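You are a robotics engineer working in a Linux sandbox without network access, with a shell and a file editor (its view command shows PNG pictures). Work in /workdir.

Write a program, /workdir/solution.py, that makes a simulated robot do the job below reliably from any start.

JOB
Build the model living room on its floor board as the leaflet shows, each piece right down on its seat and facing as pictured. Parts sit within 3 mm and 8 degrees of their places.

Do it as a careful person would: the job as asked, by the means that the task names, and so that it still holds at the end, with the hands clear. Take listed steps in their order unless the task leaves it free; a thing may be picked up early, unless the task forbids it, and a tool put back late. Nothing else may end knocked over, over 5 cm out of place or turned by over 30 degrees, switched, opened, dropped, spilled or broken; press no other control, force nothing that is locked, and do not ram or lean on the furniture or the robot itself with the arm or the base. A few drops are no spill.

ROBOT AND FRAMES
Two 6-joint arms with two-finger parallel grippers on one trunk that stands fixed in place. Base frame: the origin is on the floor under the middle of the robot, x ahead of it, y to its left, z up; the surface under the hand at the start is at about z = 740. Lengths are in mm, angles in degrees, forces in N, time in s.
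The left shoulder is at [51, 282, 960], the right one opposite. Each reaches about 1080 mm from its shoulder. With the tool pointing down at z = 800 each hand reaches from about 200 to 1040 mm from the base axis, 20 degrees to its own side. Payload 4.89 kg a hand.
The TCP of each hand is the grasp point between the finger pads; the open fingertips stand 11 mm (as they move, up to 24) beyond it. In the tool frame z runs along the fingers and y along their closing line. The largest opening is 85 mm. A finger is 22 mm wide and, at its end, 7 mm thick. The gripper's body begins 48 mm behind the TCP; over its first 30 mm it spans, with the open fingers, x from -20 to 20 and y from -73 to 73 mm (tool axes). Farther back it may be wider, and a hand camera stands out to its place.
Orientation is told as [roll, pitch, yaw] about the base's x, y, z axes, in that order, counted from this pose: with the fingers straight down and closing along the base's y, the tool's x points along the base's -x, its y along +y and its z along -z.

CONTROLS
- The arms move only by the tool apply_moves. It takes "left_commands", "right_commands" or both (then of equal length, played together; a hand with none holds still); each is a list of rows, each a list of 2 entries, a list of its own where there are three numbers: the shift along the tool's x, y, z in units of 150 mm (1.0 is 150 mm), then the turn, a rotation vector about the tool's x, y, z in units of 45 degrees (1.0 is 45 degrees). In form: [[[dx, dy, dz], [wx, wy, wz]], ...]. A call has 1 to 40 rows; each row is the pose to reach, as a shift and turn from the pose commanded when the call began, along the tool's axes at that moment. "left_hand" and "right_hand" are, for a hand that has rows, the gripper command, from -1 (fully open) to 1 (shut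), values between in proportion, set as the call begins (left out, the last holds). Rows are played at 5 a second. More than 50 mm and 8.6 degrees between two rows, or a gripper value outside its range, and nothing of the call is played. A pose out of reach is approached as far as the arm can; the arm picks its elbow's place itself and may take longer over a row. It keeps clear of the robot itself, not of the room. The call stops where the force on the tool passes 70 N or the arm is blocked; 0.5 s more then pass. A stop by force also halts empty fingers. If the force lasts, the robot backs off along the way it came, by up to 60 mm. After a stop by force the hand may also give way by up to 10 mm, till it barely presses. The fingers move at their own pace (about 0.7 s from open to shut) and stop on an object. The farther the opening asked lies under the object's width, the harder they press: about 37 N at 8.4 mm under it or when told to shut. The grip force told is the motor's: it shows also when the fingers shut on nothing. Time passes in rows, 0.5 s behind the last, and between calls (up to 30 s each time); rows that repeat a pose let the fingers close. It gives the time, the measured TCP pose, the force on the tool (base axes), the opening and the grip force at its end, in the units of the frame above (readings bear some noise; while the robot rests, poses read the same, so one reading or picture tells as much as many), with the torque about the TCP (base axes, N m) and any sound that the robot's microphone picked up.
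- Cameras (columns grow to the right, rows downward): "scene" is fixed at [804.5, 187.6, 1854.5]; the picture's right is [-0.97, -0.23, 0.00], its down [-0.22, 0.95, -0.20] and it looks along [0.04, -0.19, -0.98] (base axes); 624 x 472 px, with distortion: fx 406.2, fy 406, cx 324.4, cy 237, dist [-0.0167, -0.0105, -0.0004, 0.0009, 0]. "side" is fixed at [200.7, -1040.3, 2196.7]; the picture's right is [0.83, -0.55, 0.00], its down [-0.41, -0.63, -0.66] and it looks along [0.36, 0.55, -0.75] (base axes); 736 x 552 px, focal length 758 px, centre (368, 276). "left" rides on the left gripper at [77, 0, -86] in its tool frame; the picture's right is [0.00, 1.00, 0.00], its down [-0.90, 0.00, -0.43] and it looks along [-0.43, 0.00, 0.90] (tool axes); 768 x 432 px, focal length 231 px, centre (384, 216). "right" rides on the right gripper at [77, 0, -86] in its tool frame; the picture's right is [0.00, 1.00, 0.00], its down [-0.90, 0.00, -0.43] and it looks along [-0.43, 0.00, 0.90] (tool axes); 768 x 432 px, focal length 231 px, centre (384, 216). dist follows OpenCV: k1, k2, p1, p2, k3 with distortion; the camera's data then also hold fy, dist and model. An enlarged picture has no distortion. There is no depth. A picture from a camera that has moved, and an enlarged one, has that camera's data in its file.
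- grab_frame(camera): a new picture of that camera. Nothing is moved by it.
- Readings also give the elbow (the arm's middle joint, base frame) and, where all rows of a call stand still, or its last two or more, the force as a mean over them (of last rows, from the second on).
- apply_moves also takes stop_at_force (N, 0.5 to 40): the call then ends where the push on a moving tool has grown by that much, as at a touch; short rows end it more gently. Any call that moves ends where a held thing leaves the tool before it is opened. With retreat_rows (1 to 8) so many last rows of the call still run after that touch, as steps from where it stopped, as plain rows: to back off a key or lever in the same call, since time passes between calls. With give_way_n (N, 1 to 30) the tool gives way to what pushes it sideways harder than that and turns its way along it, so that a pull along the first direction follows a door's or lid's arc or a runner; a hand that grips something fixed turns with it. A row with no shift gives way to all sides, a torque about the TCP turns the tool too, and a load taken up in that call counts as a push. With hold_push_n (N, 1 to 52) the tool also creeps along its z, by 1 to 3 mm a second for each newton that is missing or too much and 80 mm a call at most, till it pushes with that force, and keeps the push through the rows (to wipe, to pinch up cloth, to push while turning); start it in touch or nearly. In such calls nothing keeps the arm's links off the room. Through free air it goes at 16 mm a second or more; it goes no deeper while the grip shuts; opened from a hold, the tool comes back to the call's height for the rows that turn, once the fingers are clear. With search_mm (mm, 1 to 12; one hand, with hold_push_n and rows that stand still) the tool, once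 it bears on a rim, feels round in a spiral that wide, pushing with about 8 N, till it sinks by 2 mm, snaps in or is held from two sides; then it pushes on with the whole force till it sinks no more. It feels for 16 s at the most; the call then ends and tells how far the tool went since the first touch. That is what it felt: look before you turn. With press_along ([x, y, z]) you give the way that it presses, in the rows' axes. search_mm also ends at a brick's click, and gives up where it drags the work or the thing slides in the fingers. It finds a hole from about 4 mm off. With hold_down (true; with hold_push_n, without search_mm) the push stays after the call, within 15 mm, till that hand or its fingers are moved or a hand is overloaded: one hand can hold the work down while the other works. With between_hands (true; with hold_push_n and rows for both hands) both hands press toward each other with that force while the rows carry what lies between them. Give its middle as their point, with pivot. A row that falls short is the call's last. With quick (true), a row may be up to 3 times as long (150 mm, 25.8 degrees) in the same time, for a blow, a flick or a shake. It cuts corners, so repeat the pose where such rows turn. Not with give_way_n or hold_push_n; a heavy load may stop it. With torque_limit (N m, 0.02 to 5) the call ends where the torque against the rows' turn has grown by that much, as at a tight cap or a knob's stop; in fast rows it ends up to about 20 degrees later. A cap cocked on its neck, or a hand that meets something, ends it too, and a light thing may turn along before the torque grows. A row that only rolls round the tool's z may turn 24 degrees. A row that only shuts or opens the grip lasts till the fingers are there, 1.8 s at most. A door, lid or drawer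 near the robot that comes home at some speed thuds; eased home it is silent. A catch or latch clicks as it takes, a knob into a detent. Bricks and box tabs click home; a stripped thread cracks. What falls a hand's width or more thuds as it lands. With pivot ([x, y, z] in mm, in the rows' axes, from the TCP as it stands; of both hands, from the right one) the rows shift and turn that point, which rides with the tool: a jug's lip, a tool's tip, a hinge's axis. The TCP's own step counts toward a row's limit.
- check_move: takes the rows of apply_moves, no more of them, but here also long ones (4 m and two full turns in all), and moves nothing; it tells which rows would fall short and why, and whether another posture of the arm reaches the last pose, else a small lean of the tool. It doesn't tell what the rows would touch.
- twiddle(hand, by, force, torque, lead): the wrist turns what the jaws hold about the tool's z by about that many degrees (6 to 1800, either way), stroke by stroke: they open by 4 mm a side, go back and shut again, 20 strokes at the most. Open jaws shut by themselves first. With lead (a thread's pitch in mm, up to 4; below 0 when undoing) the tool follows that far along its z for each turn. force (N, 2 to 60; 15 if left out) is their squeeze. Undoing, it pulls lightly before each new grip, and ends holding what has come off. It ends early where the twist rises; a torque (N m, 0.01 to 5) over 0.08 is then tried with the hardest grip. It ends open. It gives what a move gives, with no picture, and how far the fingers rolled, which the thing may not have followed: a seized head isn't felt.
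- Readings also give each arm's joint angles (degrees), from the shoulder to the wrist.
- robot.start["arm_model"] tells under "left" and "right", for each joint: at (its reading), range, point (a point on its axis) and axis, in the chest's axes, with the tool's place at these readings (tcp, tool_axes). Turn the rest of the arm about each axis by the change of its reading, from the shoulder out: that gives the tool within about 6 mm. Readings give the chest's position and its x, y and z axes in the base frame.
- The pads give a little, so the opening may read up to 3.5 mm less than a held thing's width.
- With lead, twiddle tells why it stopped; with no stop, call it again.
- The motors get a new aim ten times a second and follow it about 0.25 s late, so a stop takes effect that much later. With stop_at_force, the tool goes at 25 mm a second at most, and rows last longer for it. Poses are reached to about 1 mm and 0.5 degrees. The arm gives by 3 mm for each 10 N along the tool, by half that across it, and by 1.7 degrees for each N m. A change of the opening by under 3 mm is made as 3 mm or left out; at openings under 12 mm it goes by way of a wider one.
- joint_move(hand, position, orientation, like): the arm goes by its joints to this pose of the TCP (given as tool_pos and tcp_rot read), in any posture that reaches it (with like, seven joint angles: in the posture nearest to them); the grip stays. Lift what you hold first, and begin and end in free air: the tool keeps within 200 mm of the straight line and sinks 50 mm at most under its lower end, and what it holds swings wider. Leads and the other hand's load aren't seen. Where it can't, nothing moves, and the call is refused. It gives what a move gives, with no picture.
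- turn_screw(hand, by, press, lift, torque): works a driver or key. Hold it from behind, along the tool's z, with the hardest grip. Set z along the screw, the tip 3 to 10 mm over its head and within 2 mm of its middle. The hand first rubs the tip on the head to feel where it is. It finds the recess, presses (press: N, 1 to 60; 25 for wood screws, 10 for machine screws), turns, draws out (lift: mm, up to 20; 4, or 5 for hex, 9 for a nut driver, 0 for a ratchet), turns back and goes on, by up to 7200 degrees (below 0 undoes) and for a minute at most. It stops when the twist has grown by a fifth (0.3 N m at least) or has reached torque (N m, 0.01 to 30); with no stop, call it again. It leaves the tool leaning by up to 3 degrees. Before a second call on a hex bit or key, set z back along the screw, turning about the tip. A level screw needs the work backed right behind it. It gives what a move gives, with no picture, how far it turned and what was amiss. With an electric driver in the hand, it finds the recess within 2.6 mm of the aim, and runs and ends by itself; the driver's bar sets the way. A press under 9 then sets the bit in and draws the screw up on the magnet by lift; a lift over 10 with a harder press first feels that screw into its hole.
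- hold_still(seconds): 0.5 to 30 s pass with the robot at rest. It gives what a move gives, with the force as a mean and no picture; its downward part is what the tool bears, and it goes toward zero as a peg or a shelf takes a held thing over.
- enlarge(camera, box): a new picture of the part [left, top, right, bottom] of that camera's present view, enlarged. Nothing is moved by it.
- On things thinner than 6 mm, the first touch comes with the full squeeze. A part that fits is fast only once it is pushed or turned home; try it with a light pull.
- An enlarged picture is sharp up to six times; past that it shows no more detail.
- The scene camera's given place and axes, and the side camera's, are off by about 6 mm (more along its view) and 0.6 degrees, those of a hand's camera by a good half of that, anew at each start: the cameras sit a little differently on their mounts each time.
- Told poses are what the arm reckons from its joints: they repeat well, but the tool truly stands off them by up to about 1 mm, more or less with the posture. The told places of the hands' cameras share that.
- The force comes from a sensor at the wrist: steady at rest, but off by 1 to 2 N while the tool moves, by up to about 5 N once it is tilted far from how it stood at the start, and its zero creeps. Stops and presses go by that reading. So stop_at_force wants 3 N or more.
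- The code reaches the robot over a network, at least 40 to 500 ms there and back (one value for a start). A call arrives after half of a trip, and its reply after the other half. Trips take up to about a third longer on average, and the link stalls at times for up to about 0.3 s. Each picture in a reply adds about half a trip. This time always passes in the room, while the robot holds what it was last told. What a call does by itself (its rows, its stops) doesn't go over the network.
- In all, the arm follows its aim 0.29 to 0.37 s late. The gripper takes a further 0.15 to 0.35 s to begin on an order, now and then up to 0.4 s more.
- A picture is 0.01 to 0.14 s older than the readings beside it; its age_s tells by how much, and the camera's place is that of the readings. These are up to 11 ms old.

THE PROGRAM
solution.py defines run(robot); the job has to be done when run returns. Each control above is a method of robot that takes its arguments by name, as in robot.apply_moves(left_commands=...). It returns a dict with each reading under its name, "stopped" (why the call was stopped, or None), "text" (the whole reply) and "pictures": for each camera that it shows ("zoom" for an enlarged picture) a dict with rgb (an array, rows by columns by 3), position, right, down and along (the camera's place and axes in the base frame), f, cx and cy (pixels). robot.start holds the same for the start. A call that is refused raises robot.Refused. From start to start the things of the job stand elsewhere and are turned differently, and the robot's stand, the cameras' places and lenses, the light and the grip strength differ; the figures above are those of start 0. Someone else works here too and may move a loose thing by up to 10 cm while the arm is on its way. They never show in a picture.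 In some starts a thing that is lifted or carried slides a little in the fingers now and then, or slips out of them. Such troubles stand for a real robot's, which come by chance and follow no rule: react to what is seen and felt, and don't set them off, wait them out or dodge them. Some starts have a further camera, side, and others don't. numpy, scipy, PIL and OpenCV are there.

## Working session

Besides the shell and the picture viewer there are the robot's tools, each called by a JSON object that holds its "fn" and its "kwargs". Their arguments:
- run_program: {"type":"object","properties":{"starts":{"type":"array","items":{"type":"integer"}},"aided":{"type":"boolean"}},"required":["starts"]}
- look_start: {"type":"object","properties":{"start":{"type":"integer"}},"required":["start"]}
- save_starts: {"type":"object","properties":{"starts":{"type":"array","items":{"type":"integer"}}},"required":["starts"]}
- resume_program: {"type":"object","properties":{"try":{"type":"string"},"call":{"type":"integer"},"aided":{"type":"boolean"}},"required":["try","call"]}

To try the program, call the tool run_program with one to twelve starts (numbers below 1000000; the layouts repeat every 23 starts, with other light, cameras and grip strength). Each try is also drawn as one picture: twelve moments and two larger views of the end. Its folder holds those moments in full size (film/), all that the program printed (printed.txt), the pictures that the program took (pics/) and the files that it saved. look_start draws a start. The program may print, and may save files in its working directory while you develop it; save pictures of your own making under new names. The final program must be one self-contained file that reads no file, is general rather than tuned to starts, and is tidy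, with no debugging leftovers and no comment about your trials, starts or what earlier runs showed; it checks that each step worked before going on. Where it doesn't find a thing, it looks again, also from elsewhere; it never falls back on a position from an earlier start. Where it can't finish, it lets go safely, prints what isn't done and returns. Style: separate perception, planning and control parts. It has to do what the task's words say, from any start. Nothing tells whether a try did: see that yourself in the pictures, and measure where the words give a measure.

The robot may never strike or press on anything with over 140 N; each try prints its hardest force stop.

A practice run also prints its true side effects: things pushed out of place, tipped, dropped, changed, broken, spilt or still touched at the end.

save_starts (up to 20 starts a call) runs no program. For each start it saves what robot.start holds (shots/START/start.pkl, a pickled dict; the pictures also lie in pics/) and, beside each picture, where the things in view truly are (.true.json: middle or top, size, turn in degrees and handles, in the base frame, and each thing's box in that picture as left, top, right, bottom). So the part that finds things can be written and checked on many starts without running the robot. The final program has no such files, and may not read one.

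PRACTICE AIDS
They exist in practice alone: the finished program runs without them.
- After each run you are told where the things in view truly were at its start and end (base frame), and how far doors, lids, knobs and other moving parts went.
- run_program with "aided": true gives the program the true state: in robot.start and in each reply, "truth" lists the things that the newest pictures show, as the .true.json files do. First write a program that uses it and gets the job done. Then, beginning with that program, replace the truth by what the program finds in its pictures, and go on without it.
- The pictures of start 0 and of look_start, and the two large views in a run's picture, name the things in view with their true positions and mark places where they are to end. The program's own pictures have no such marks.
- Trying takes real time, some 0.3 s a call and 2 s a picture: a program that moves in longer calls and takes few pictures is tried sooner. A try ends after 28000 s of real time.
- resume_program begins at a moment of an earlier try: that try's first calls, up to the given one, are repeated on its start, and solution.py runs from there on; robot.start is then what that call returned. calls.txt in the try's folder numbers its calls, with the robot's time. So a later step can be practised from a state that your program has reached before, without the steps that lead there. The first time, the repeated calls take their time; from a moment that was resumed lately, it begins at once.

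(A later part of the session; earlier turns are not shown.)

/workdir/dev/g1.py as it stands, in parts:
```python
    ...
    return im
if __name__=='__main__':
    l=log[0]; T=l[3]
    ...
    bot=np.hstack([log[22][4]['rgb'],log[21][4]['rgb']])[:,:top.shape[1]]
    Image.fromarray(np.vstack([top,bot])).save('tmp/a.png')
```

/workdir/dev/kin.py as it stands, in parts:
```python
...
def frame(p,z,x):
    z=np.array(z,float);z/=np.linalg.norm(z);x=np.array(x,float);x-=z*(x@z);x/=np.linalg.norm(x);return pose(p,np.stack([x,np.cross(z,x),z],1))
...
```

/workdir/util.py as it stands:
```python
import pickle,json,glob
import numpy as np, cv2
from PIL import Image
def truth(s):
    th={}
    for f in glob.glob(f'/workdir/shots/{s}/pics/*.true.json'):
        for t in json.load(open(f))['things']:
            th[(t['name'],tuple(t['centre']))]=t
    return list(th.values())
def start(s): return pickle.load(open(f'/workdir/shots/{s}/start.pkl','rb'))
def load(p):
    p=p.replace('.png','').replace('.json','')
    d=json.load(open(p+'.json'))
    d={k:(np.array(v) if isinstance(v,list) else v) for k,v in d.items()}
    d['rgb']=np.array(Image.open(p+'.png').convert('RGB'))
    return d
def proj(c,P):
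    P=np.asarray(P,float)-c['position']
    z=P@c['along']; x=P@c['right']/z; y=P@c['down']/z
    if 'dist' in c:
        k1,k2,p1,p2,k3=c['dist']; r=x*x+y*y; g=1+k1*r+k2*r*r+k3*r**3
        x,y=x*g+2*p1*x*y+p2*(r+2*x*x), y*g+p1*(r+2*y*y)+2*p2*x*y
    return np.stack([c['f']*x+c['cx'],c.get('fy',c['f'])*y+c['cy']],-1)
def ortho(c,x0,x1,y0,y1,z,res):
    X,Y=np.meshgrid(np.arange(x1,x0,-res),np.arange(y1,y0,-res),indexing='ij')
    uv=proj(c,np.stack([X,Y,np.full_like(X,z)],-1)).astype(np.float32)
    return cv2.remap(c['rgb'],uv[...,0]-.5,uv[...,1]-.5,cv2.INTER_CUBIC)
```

{"fn": "run_program", "kwargs": {"starts": [2,18], "aided": true}}

```text
start 2: the program ran to its end; ended at 160 s after 117 calls; force stops 0; side effects: none; picture: runs/009_start2/film.png
truly, at the start (base frame, mm): model window wall middle [1029.0, 244.0, 797.0], turned -99.0 degrees; model fireplace wall middle [1074.0, -311.0, 797.0], turned -86.0 degrees; model sofa base middle [627.0, 194.0, 759.0], turned -84.0 degrees; model sofa arm middle [846.0, 383.0, 753.0], turned -111.0 degrees; model seat cushion middle [850.0, 173.0, 746.0], turned -121.0 degrees; model sofa arm middle [785.0, 308.0, 753.0], turned -99.0 degrees; model seat cushion middle [934.0, 235.0, 746.0], turned -82.0 degrees; model sofa back middle [938.0, 356.0, 761.0], turned -75.0 degrees; model coffee table middle [642.0, -223.0, 760.0], turned -124.0 degrees; model sideboard middle [983.0, -366.0, 775.0], turned -104.0 degrees; model armchair middle [663.0, -364.0, 766.0], turned -87.0 degrees; model trunk middle [980.0, -515.0, 755.0], turned -61.0 degrees; model pouffe middle [801.0, -324.0, 755.0], turned -80.0 degrees; model side table middle [737.0, -392.0, 762.0], turned -77.0 degrees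; model tree middle [762.0, -506.0, 772.0], turned -60.0 degrees; model lamp stand middle [884.0, -302.0, 788.0], turned -113.0 degrees
truly, at the end (base frame, mm): model window wall middle [1029.0, 244.0, 797.0], turned -99.0 degrees; model fireplace wall middle [1074.0, -311.0, 797.0], turned -86.0 degrees; model sofa base middle [627.0, 194.0, 759.0], turned -84.0 degrees; model sofa arm middle [846.0, 383.0, 753.0], turned -111.0 degrees; model seat cushion middle [850.0, 173.0, 746.0], turned -121.0 degrees; model sofa arm middle [785.0, 308.0, 753.0], turned -99.0 degrees; model seat cushion middle [934.0, 235.0, 746.0], turned -82.0 degrees; model sofa back middle [938.0, 356.0, 761.0], turned -75.0 degrees; model coffee table middle [642.0, -223.0, 760.0], turned -124.0 degrees; model sideboard middle [983.0, -366.0, 775.0], turned -104.0 degrees; model armchair middle [663.0, -364.0, 766.0], turned -87.0 degrees; model trunk middle [980.0, -515.0, 755.0], turned -61.0 degrees; model pouffe middle [801.0, -324.0, 755.0], turned -80.0 degrees; model side table middle [737.0, -392.0, 762.0], turned -77.0 degrees; model tree middle [762.0, -506.0, 772.0], turned -60.0 degrees; model lamp stand middle [884.0, -302.0, 788.0], turned -113.0 degrees

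start 18: the program ran to its end; ended at 166 s after 117 calls; force stops 0; side effects: none; picture: runs/009_start18/film.png
truly, at the start (base frame, mm): model window wall middle [1074.0, 271.0, 797.0], turned -61.0 degrees; model fireplace wall middle [1063.0, -420.0, 797.0], turned -83.0 degrees; model sofa base middle [647.0, 213.0, 759.0], turned -61.0 degrees; model sofa arm middle [823.0, 339.0, 753.0], turned -123.0 degrees; model seat cushion middle [827.0, 222.0, 746.0], turned -74.0 degrees; model sofa arm middle [793.0, 290.0, 753.0], turned -93.0 degrees; model seat cushion middle [911.0, 214.0, 746.0], turned -90.0 degrees; model sofa back middle [961.0, 352.0, 761.0], turned -94.0 degrees; model coffee table middle [653.0, -246.0, 760.0], turned -86.0 degrees; model sideboard middle [978.0, -350.0, 775.0], turned -96.0 degrees; model armchair middle [635.0, -481.0, 766.0], turned -83.0 degrees; model trunk middle [910.0, -529.0, 755.0], turned -120.0 degrees; model pouffe middle [854.0, -309.0, 755.0], turned -98.0 degrees; model side table middle [732.0, -325.0, 762.0], turned -62.0 degrees; model tree middle [839.0, -516.0, 772.0], turned -70.0 degrees; model lamp stand middle [921.0, -334.0, 788.0], turned -95.0 degrees
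truly, at the end (base frame, mm): model window wall middle [1074.0, 271.0, 797.0], turned -61.0 degrees; model fireplace wall middle [1063.0, -420.0, 797.0], turned -83.0 degrees; model sofa base middle [647.0, 213.0, 759.0], turned -61.0 degrees; model sofa arm middle [823.0, 339.0, 753.0], turned -123.0 degrees; model seat cushion middle [827.0, 222.0, 746.0], turned -74.0 degrees; model sofa arm middle [793.0, 290.0, 753.0], turned -93.0 degrees; model seat cushion middle [911.0, 214.0, 746.0], turned -90.0 degrees; model sofa back middle [961.0, 352.0, 761.0], turned -94.0 degrees; model coffee table middle [653.0, -246.0, 760.0], turned -86.0 degrees; model sideboard middle [978.0, -350.0, 775.0], turned -96.0 degrees; model armchair middle [635.0, -481.0, 766.0], turned -83.0 degrees; model trunk middle [910.0, -529.0, 755.0], turned -120.0 degrees; model pouffe middle [854.0, -309.0, 755.0], turned -98.0 degrees; model side table middle [732.0, -325.0, 762.0], turned -62.0 degrees; model tree middle [839.0, -516.0, 772.0], turned -70.0 degrees; model lamp stand middle [921.0, -334.0, 788.0], turned -95.0 degrees
```

```bash
cd /workdir; ls runs
```

```text
003_start4
004_start4
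005_start4
006_start4
007_start4
008_start4
009_start18
009_start2
```

```bash
cd /workdir && mkdir -p src && cat > src/p1_geometry.py <<'EOF'
"""Builds the model living room on its floor board.

Sections: geometry, the kit, the robot's model, perception, planning, control, the job.
Lengths are in mm and angles in degrees; poses are 4 x 4 matrices in the base frame.
"""
import itertools
from collections import namedtuple

import cv2
import numpy as np
from scipy import ndimage
from scipy.optimize import least_squares
from scipy.spatial import ConvexHull
from scipy.spatial.transform import Rotation

# ======================================================================================
# Geometry
# ======================================================================================

X, Y, Z = np.eye(3)


def unit(v):
    v = np.asarray(v, float)
    return v / np.maximum(np.linalg.norm(v, axis=-1, keepdims=True), 1e-12)


def pose(position=(0, 0, 0), axes=np.eye(3)):
    out = np.eye(4)
    out[:3, :3], out[:3, 3] = axes, position
    return out


def shift(x=0.0, y=0.0, z=0.0):
    return pose((x, y, z))


def motion(twist, about=(0, 0, 0)):
    """The motion made of a shift twist[:3] and a rotation vector twist[3:] about a point."""
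    axes = Rotation.from_rotvec(twist[3:], degrees=True).as_matrix()
    return pose(np.add(twist[:3], about) - axes @ about, axes)


def turn(axis, angle, about=(0, 0, 0)):
    return motion(np.r_[0, 0, 0, unit(axis) * angle], about)


def inverse(frame):
    return pose(-frame[:3, :3].T @ frame[:3, 3], frame[:3, :3].T)


def apply(frame, points):
    return np.asarray(points, float) @ frame[:3, :3].T + frame[:3, 3]


def turn_between(a, b):
    """The rotation vector, in base axes, that takes pose a to pose b."""
    return Rotation.from_matrix(b[:3, :3] @ a[:3, :3].T).as_rotvec(degrees=True)


def angle_between(a, b):
    cosine = (np.sum(a[:3, :3] * b[:3, :3]) - 1) / 2
    return np.degrees(np.arccos(np.clip(cosine, -1, 1)))


def swing(start, end, about=(0, 0, 0)):
    """The least rotation that takes one direction to another."""
    start, end = unit(start), unit(end)
    axis = np.cross(start, end)
    if np.linalg.norm(axis) < 1e-6:
        axis = np.cross(start, X if abs(start[0]) < 0.9 else Y)
    return turn(axis, np.degrees(np.arccos(np.clip(start @ end, -1, 1))), about)


def heading(vector):
    return np.degrees(np.arctan2(vector[1], vector[0]))


def wrap(angle):
    return (angle + 180) % 360 - 180


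def line(a, b, step=45.0, step_angle=8.0):
    """Evenly spaced poses from a (left out) to b."""
    twist = np.r_[b[:3, 3] - a[:3, 3], turn_between(a, b)]
    count = max(np.linalg.norm(twist[:3]) / step, np.linalg.norm(twist[3:]) / step_angle, 1)
    count = int(np.ceil(count))
    return [motion(twist * k / count, a[:3, 3]) @ a for k in range(1, count + 1)]


class Solid:
    """A convex body, given by its corners, with a paint name."""

    def __init__(self, corners, paint=None):
        hull = ConvexHull(corners)
        self.paint, self.volume = paint, hull.volume
        self.corners = hull.points[hull.vertices]
        self.triangles, self.normals = hull.points[hull.simplices], hull.equations[:, :3]
        self.planes = np.unique(np.round(hull.equations, 5) + 0.0, axis=0)
        face, corner = np.nonzero(hull.neighbors > np.arange(len(self.normals))[:, None])
        sides = self.normals[np.c_[face, hull.neighbors[face, corner]]]
        ends = self.triangles[face[:, None], (corner[:, None] + [1, 2]) % 3]
        real = np.sum(sides[:, 0] * sides[:, 1], axis=1) < 0.99999
        self.edges, self.edge_sides = ends[real], sides[real]
        self.middle = (self.corners.min(0) + self.corners.max(0)) / 2
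        self.radius = np.linalg.norm(self.corners - self.middle, axis=1).max()

    def distance(self, points):
        """About how far the points lie outside (below zero: inside)."""
        return (points @ self.planes[:, :3].T + self.planes[:, 3]).max(axis=-1)

    def hides(self, eye, points, grown=-0.05):
        """Which points the body, grown by a margin, hides from the eye."""
        rays = points - eye
        hidden = np.zeros(len(points), bool)
        miss = np.linalg.norm(np.cross(unit(rays), self.middle - eye), axis=1)
        near = miss < self.radius + 2 * abs(grown)
        if near.any():
            height = self.planes[:, :3] @ eye + self.planes[:, 3] - grown
            rate = rays[near] @ self.planes[:, :3].T + 1e-12
            crossing = -height / rate
            enters = np.where(rate < 0, crossing, 0).max(axis=1, initial=0)
            leaves = np.where(rate > 0, crossing, 1).min(axis=1, initial=1)
            hidden[near] = enters < leaves
        return hidden

    def surface(self, spacing):
        """Points spread evenly over the faces, and their normals."""
        a, b, c = self.triangles.transpose(1, 0, 2)
        area = np.cumsum(np.linalg.norm(np.cross(b - a, c - a), axis=1) / 2)
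        index = np.arange(max(4, int(area[-1] / spacing ** 2))) + 0.5
        face = np.searchsorted(area, index / len(index) * area[-1])
        share = index[:, None] * [0.7548777, 0.5698403] % 1
        share = np.where(share.sum(axis=1, keepdims=True) > 1, 1 - share, share)
        points = a[face] + share[:, :1] * (b - a)[face] + share[:, 1:] * (c - a)[face]
        return points, self.normals[face]

    def cloud(self, spacing):
        """Points on the faces, edges and corners, for clearance checks."""
        points = np.vstack([self.corners, along_edges(self.edges, spacing)[0],
                            self.surface(1.5 * spacing)[0]])
        return points[np.unique(np.round(2 * points / spacing), axis=0, return_index=True)[1]]


def along_edges(edges, spacing):
    """Evenly spaced points on a set of line segments, and the directions there."""
    run = edges[:, 1] - edges[:, 0]
    length = np.linalg.norm(run, axis=1)
    total = np.cumsum(length)
    at = np.arange(spacing / 2, length.sum() - 1e-6, spacing)
    edge = np.searchsorted(total, at)
    direction = run[edge] / length[edge, None]
    return edges[edge, 1] - direction * (total[edge] - at)[:, None], direction


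def block(xs, ys, zs, paint=None, rounding=0.0):
    """A box over three ranges (a single number: a width about zero), maybe with round edges."""
    spans = np.array([(-s / 2, s / 2) if np.isscalar(s) else sorted(s) for s in (xs, ys, zs)])
    corners = np.array(list(itertools.product(*(spans + [rounding, -rounding]))))
    if rounding:
        ball = unit([d for d in itertools.product((-1, -0.4, 0, 0.4, 1), repeat=3)
                     if np.abs(d).max() == 1 and (0 in d or np.abs(d).min() == 1)])
        corners = (corners[:, None] + rounding * ball).reshape(-1, 3)
    return Solid(corners, paint)


def lathe(profile, paint=None, at=np.eye(4), sides=32):
    """A turned body with the (radius, height) profile, placed at a pose."""
    angles = np.arange(sides) * 2 * np.pi / sides
    rings = [(r * np.cos(a), r * np.sin(a), z) for r, z in profile for a in angles]
    return Solid(apply(at, rings), paint)


def rod(start, end, radius, paint=None, sides=12):
    run = np.subtract(end, start)
    profile = [(radius, 0), (radius, np.linalg.norm(run))]
    return lathe(profile, paint, pose(start) @ swing(Z, run), sides)

EOF
cat > dev/cal0.py <<'EOF'
import sys,pickle; sys.path.insert(0,'/workdir'); sys.path.insert(0,'/workdir/src')
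from p1_geometry import *
from util import truth,proj
from PIL import Image
np.set_printoptions(precision=2,suppress=True,linewidth=160)
HOLES=np.array([(x,y,0) for x in(-86,-50) for y in (5,85)]+[(x,y,0) for x in (12,48) for y in (-15,105)],float)
def camT(c):
    R=np.stack([c['right'],c['down'],c['along']],1);u,_,v=np.linalg.svd(R);return pose(c['position'],u@v)
def spots(c):
    g=c['rgb'].astype(np.float32).mean(2); bg=cv2.medianBlur(g.astype(np.uint8),41).astype(np.float32)
    w=np.clip((0.7*bg-g)/(0.2*bg+1),0,1)*(bg>90); L,n=ndimage.label(w>0); out=[]
    for i,sl in enumerate(ndimage.find_objects(L)):
        mm=L[sl]==i+1; a=mm.sum()
        if 6<a<400 and a>0.6*mm.size and g[sl][mm].min()<0.45*bg[sl].mean():
            y,x=ndimage.center_of_mass(w[sl]*mm); out.append((x+sl[1].start+.5,y+sl[0].start+.5))
    return (np.array(out).reshape(-1,2)-[c['cx'],c['cy']])/c['f']
def calib(log):
    obs=[]; H=HOLES+[864.5,-74.5,759]
    for h,k,T,c in log:
        if k not in('cal','tile'): continue
        r=spots(c); C=camT(c); d=np.c_[r,np.ones(len(r))]@C[:3,:3].T; P=C[:3,3]+d*((759-C[2,3])/d[:,2:])
        if not len(P): continue
        best=[]
        for o in (P[:,None]-H[None]).reshape(-1,3):
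            if np.linalg.norm(o)>35: continue
            D=np.linalg.norm(P[:,None]-o-H[None],axis=2); m=[(j,D[:,j].argmin()) for j in range(8) if D[:,j].min()<6]
            if len(m)>len(best): best=m
        if len(best)>=3: obs.append((h,C,HOLES[[j for j,_ in best]],r[[i for _,i in best]]))
    ix={'left':0,'right':1,'scene':2}; S={'left':.5,'right':-.5,'scene':0}
    def cam(x,h,C): return pose(S[h]*x[18:21])@C@motion(x[6*ix[h]:6*ix[h]+6])
    def res(x):
        B=pose(x[21:24])@turn(Z,x[24]); out=[]
        for h,C,P,r in obs:
            p=apply(inverse(cam(x,h,C))@B,P); out.append((p[:,:2]-r*p[:,2:]).ravel())
        return np.concatenate(out+[x[:18]*np.tile([.02,.02,.01,.2,.2,.2],3),x[18:21]*.05])
    s=least_squares(res,np.r_[np.zeros(21),864.5,-74.5,759,0],loss='soft_l1',f_scale=.3); x=s.x
    print(x[:18].reshape(3,6),x[18:],s.fun.std(),[len(o[2]) for o in obs])
    out=[]
    for h,k,T,c in log:
        c=dict(c);C=cam(x,h,camT(c)); c['position']=C[:3,3]; c['right'],c['down'],c['along']=C[:3,:3].T; out.append((h,k,T,c))
    return out
def plane(c,T,a0,a1,b0,b1,res,step=10):
    A,B=np.meshgrid(np.arange(a0,a1,res),np.arange(b1,b0,-res))
    P=A[...,None]*T[:3,0]+B[...,None]*T[:3,1]+T[:3,3]
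    uv=proj(c,P).astype(np.float32); im=cv2.remap(c['rgb'],uv[...,0]-.5,uv[...,1]-.5,cv2.INTER_CUBIC)
    for a in np.arange(np.ceil(a0/step)*step,a1-res,step):
        r=int(round((a-a0)/res)); im[::5,r]=(255,0,0); cv2.putText(im,str(int(a)),(r+1,10),0,.33,(0,0,255))
    for a in np.arange(np.ceil(b0/step+.1)*step,b1,step):
        r=int(round((b1-a)/res)); im[r,::5]=(255,0,0); cv2.putText(im,str(int(a)),(1,r-1),0,.33,(0,0,255))
    return im
if __name__=='__main__':
    for s in (2,18):
        L=calib(pickle.load(open(f'runs/009_start{s}/log.pkl','rb'))); pickle.dump(L,open(f'tmp/close{s}.pkl','wb'))
    L=pickle.load(open(f'tmp/close2.pkl','rb'))
    ims=[]
    for i,(h,k,T,c) in enumerate(L):
        if 'model' in k:
            im=c['rgb'][:,120:648].copy(); cv2.putText(im,str(i),(5,50),0,2,(255,0,255),3); ims.append(cv2.resize(im,None,fx=.4,fy=.4,interpolation=cv2.INTER_AREA))
    Image.fromarray(np.vstack([np.hstack(ims[i:i+8]) for i in range(0,48,8)])).save('tmp/a.png')
EOF
python3 dev/cal0.py
```

```text
[[ 0.68  0.55  1.24 -0.27  0.03 -0.28]
 [ 0.44  2.19  3.12 -0.23  0.32 -0.38]
 [ 1.19  1.95  3.01 -0.51  0.36  0.52]] [ -0.36   0.47   0.56 864.78 -73.59 758.88   0.26] 0.09958361877724205 [3, 8, 8, 8, 8, 8, 8]
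[[ -1.01   0.3   -0.55  -0.24  -0.15  -0.39]
 [  1.42   1.21   3.2    0.45  -0.2    0.19]
 [  1.2    1.27 -24.39  -0.18   0.33  -0.62]] [ -1.01   0.51  -0.79 865.02 -74.71 759.74   0.01] 0.10428399344806231 [3, 8, 8, 8, 8, 8, 8]Traceback (most recent call last):
  File "/workdir/dev/cal0.py", line 59, in <module>
    Image.fromarray(np.vstack([np.hstack(ims[i:i+8]) for i in range(0,48,8)])).save('tmp/a.png')
                    ~~~~~~~~~^^^^^^^^^^^^^^^^^^^^^^^^^^^^^^^^^^^^^^^^^^^^^^^^
    return _nx.concatenate(arrs, 0, dtype=dtype, casting=casting)
           ~~~~~~~~~~~~~~~^^^^^^^^^^^^^^^^^^^^^^^^^^^^^^^^^^^^^^^
ValueError: all the input array dimensions except for the concatenation axis must match exactly, but along dimension 1, the array at index 0 has size 1688 and the array at index 5 has size 1477
```

View /workdir/tmp/a.png

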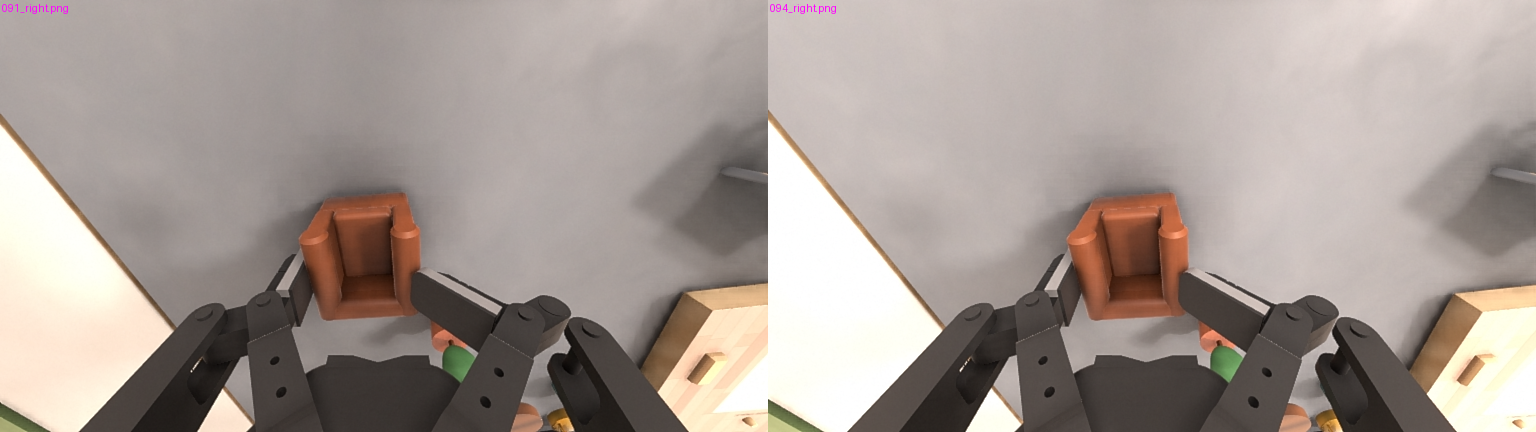

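```bash
cd /workdir && sed -i 's/    Image.fromarray(np.vstack(\[np.hstack(ims/    ims+=[ims[0]*0]*5\n&/' dev/cal0.py && python3 dev/cal0.py >/dev/null
```

```text
(no output)
```

View /workdir/tmp/a.png

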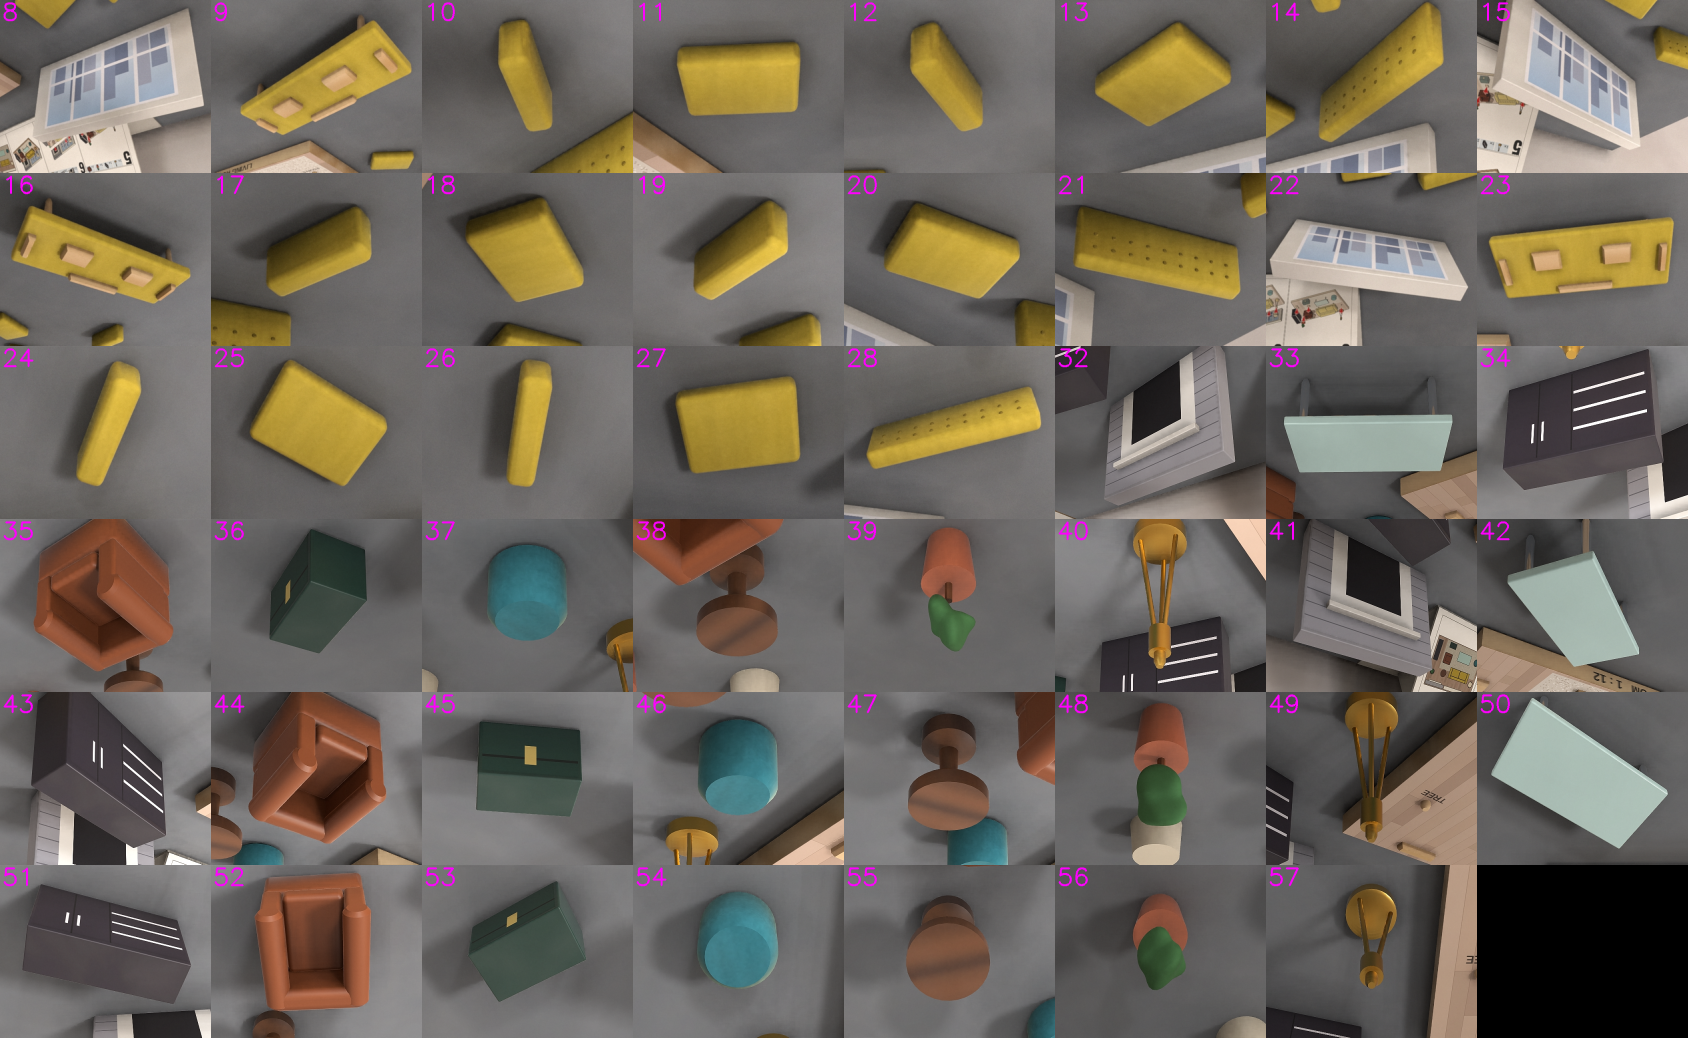

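```bash
cd /workdir && cat > dev/d1.py <<'EOF'
from cal0 import *
L=pickle.load(open(f'tmp/close2.pkl','rb')); TR={t['name']:t for t in truth(2)}
def fr(i,y=0,face=False):
    t=TR[L[i][1]]; yaw=t['yaw']
    if face: yaw=heading(np.array(t['centre'])-L[i][3]['position'])-90
    return pose(t['centre'][:2]+[740])@turn(Z,yaw)@shift(0,y,0)@turn(X,90)
ims=[plane(L[15][3],fr(15,-10),-112,112,-5,125,.4),plane(L[41][3],fr(41,-6.5),-72,72,-5,125,.4),plane(L[34][3],fr(34,-16),-60,60,-5,76,.25),plane(L[45][3],fr(45,-15),-28,28,-5,47,.16,5),
 plane(L[21][3],fr(21,-7),-65,65,-15,66,.25),plane(L[47][3],fr(47,0,1),-25,25,-12,69,.25,5),plane(L[39][3],fr(39,0,1),-25,25,-12,69,.25,5),plane(L[37][3],fr(37,0,1),-25,25,-22,59,.25,5),plane(L[44][3],fr(44,-27.5),-35,35,-12,69,.25,5),plane(L[33][3],fr(33,-18),-56,20,-12,69,.25,5),
 plane(L[40][3],fr(40,0,1),-25,25,-15,105,.25,5),plane(L[16][3],fr(16,-18),-85,-25,-15,81,.2,5),plane(L[23][3],fr(23)@turn(X,-90)@shift(0,0,30),-85,85,-48,48,.2,5),plane(L[52][3],fr(52)@turn(X,-90)@shift(0,0,47),-35,35,-55,41,.2,5)]
W=Image.new('RGB',(1760,1140));x=y=0
for i in ims:
    if x+i.shape[1]>1760: x=0;y+=328
    W.paste(Image.fromarray(i),(x,y)); x+=i.shape[1]
W.save('tmp/a.png')
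EOF
python3 dev/d1.py
```

```text
(no output)
```

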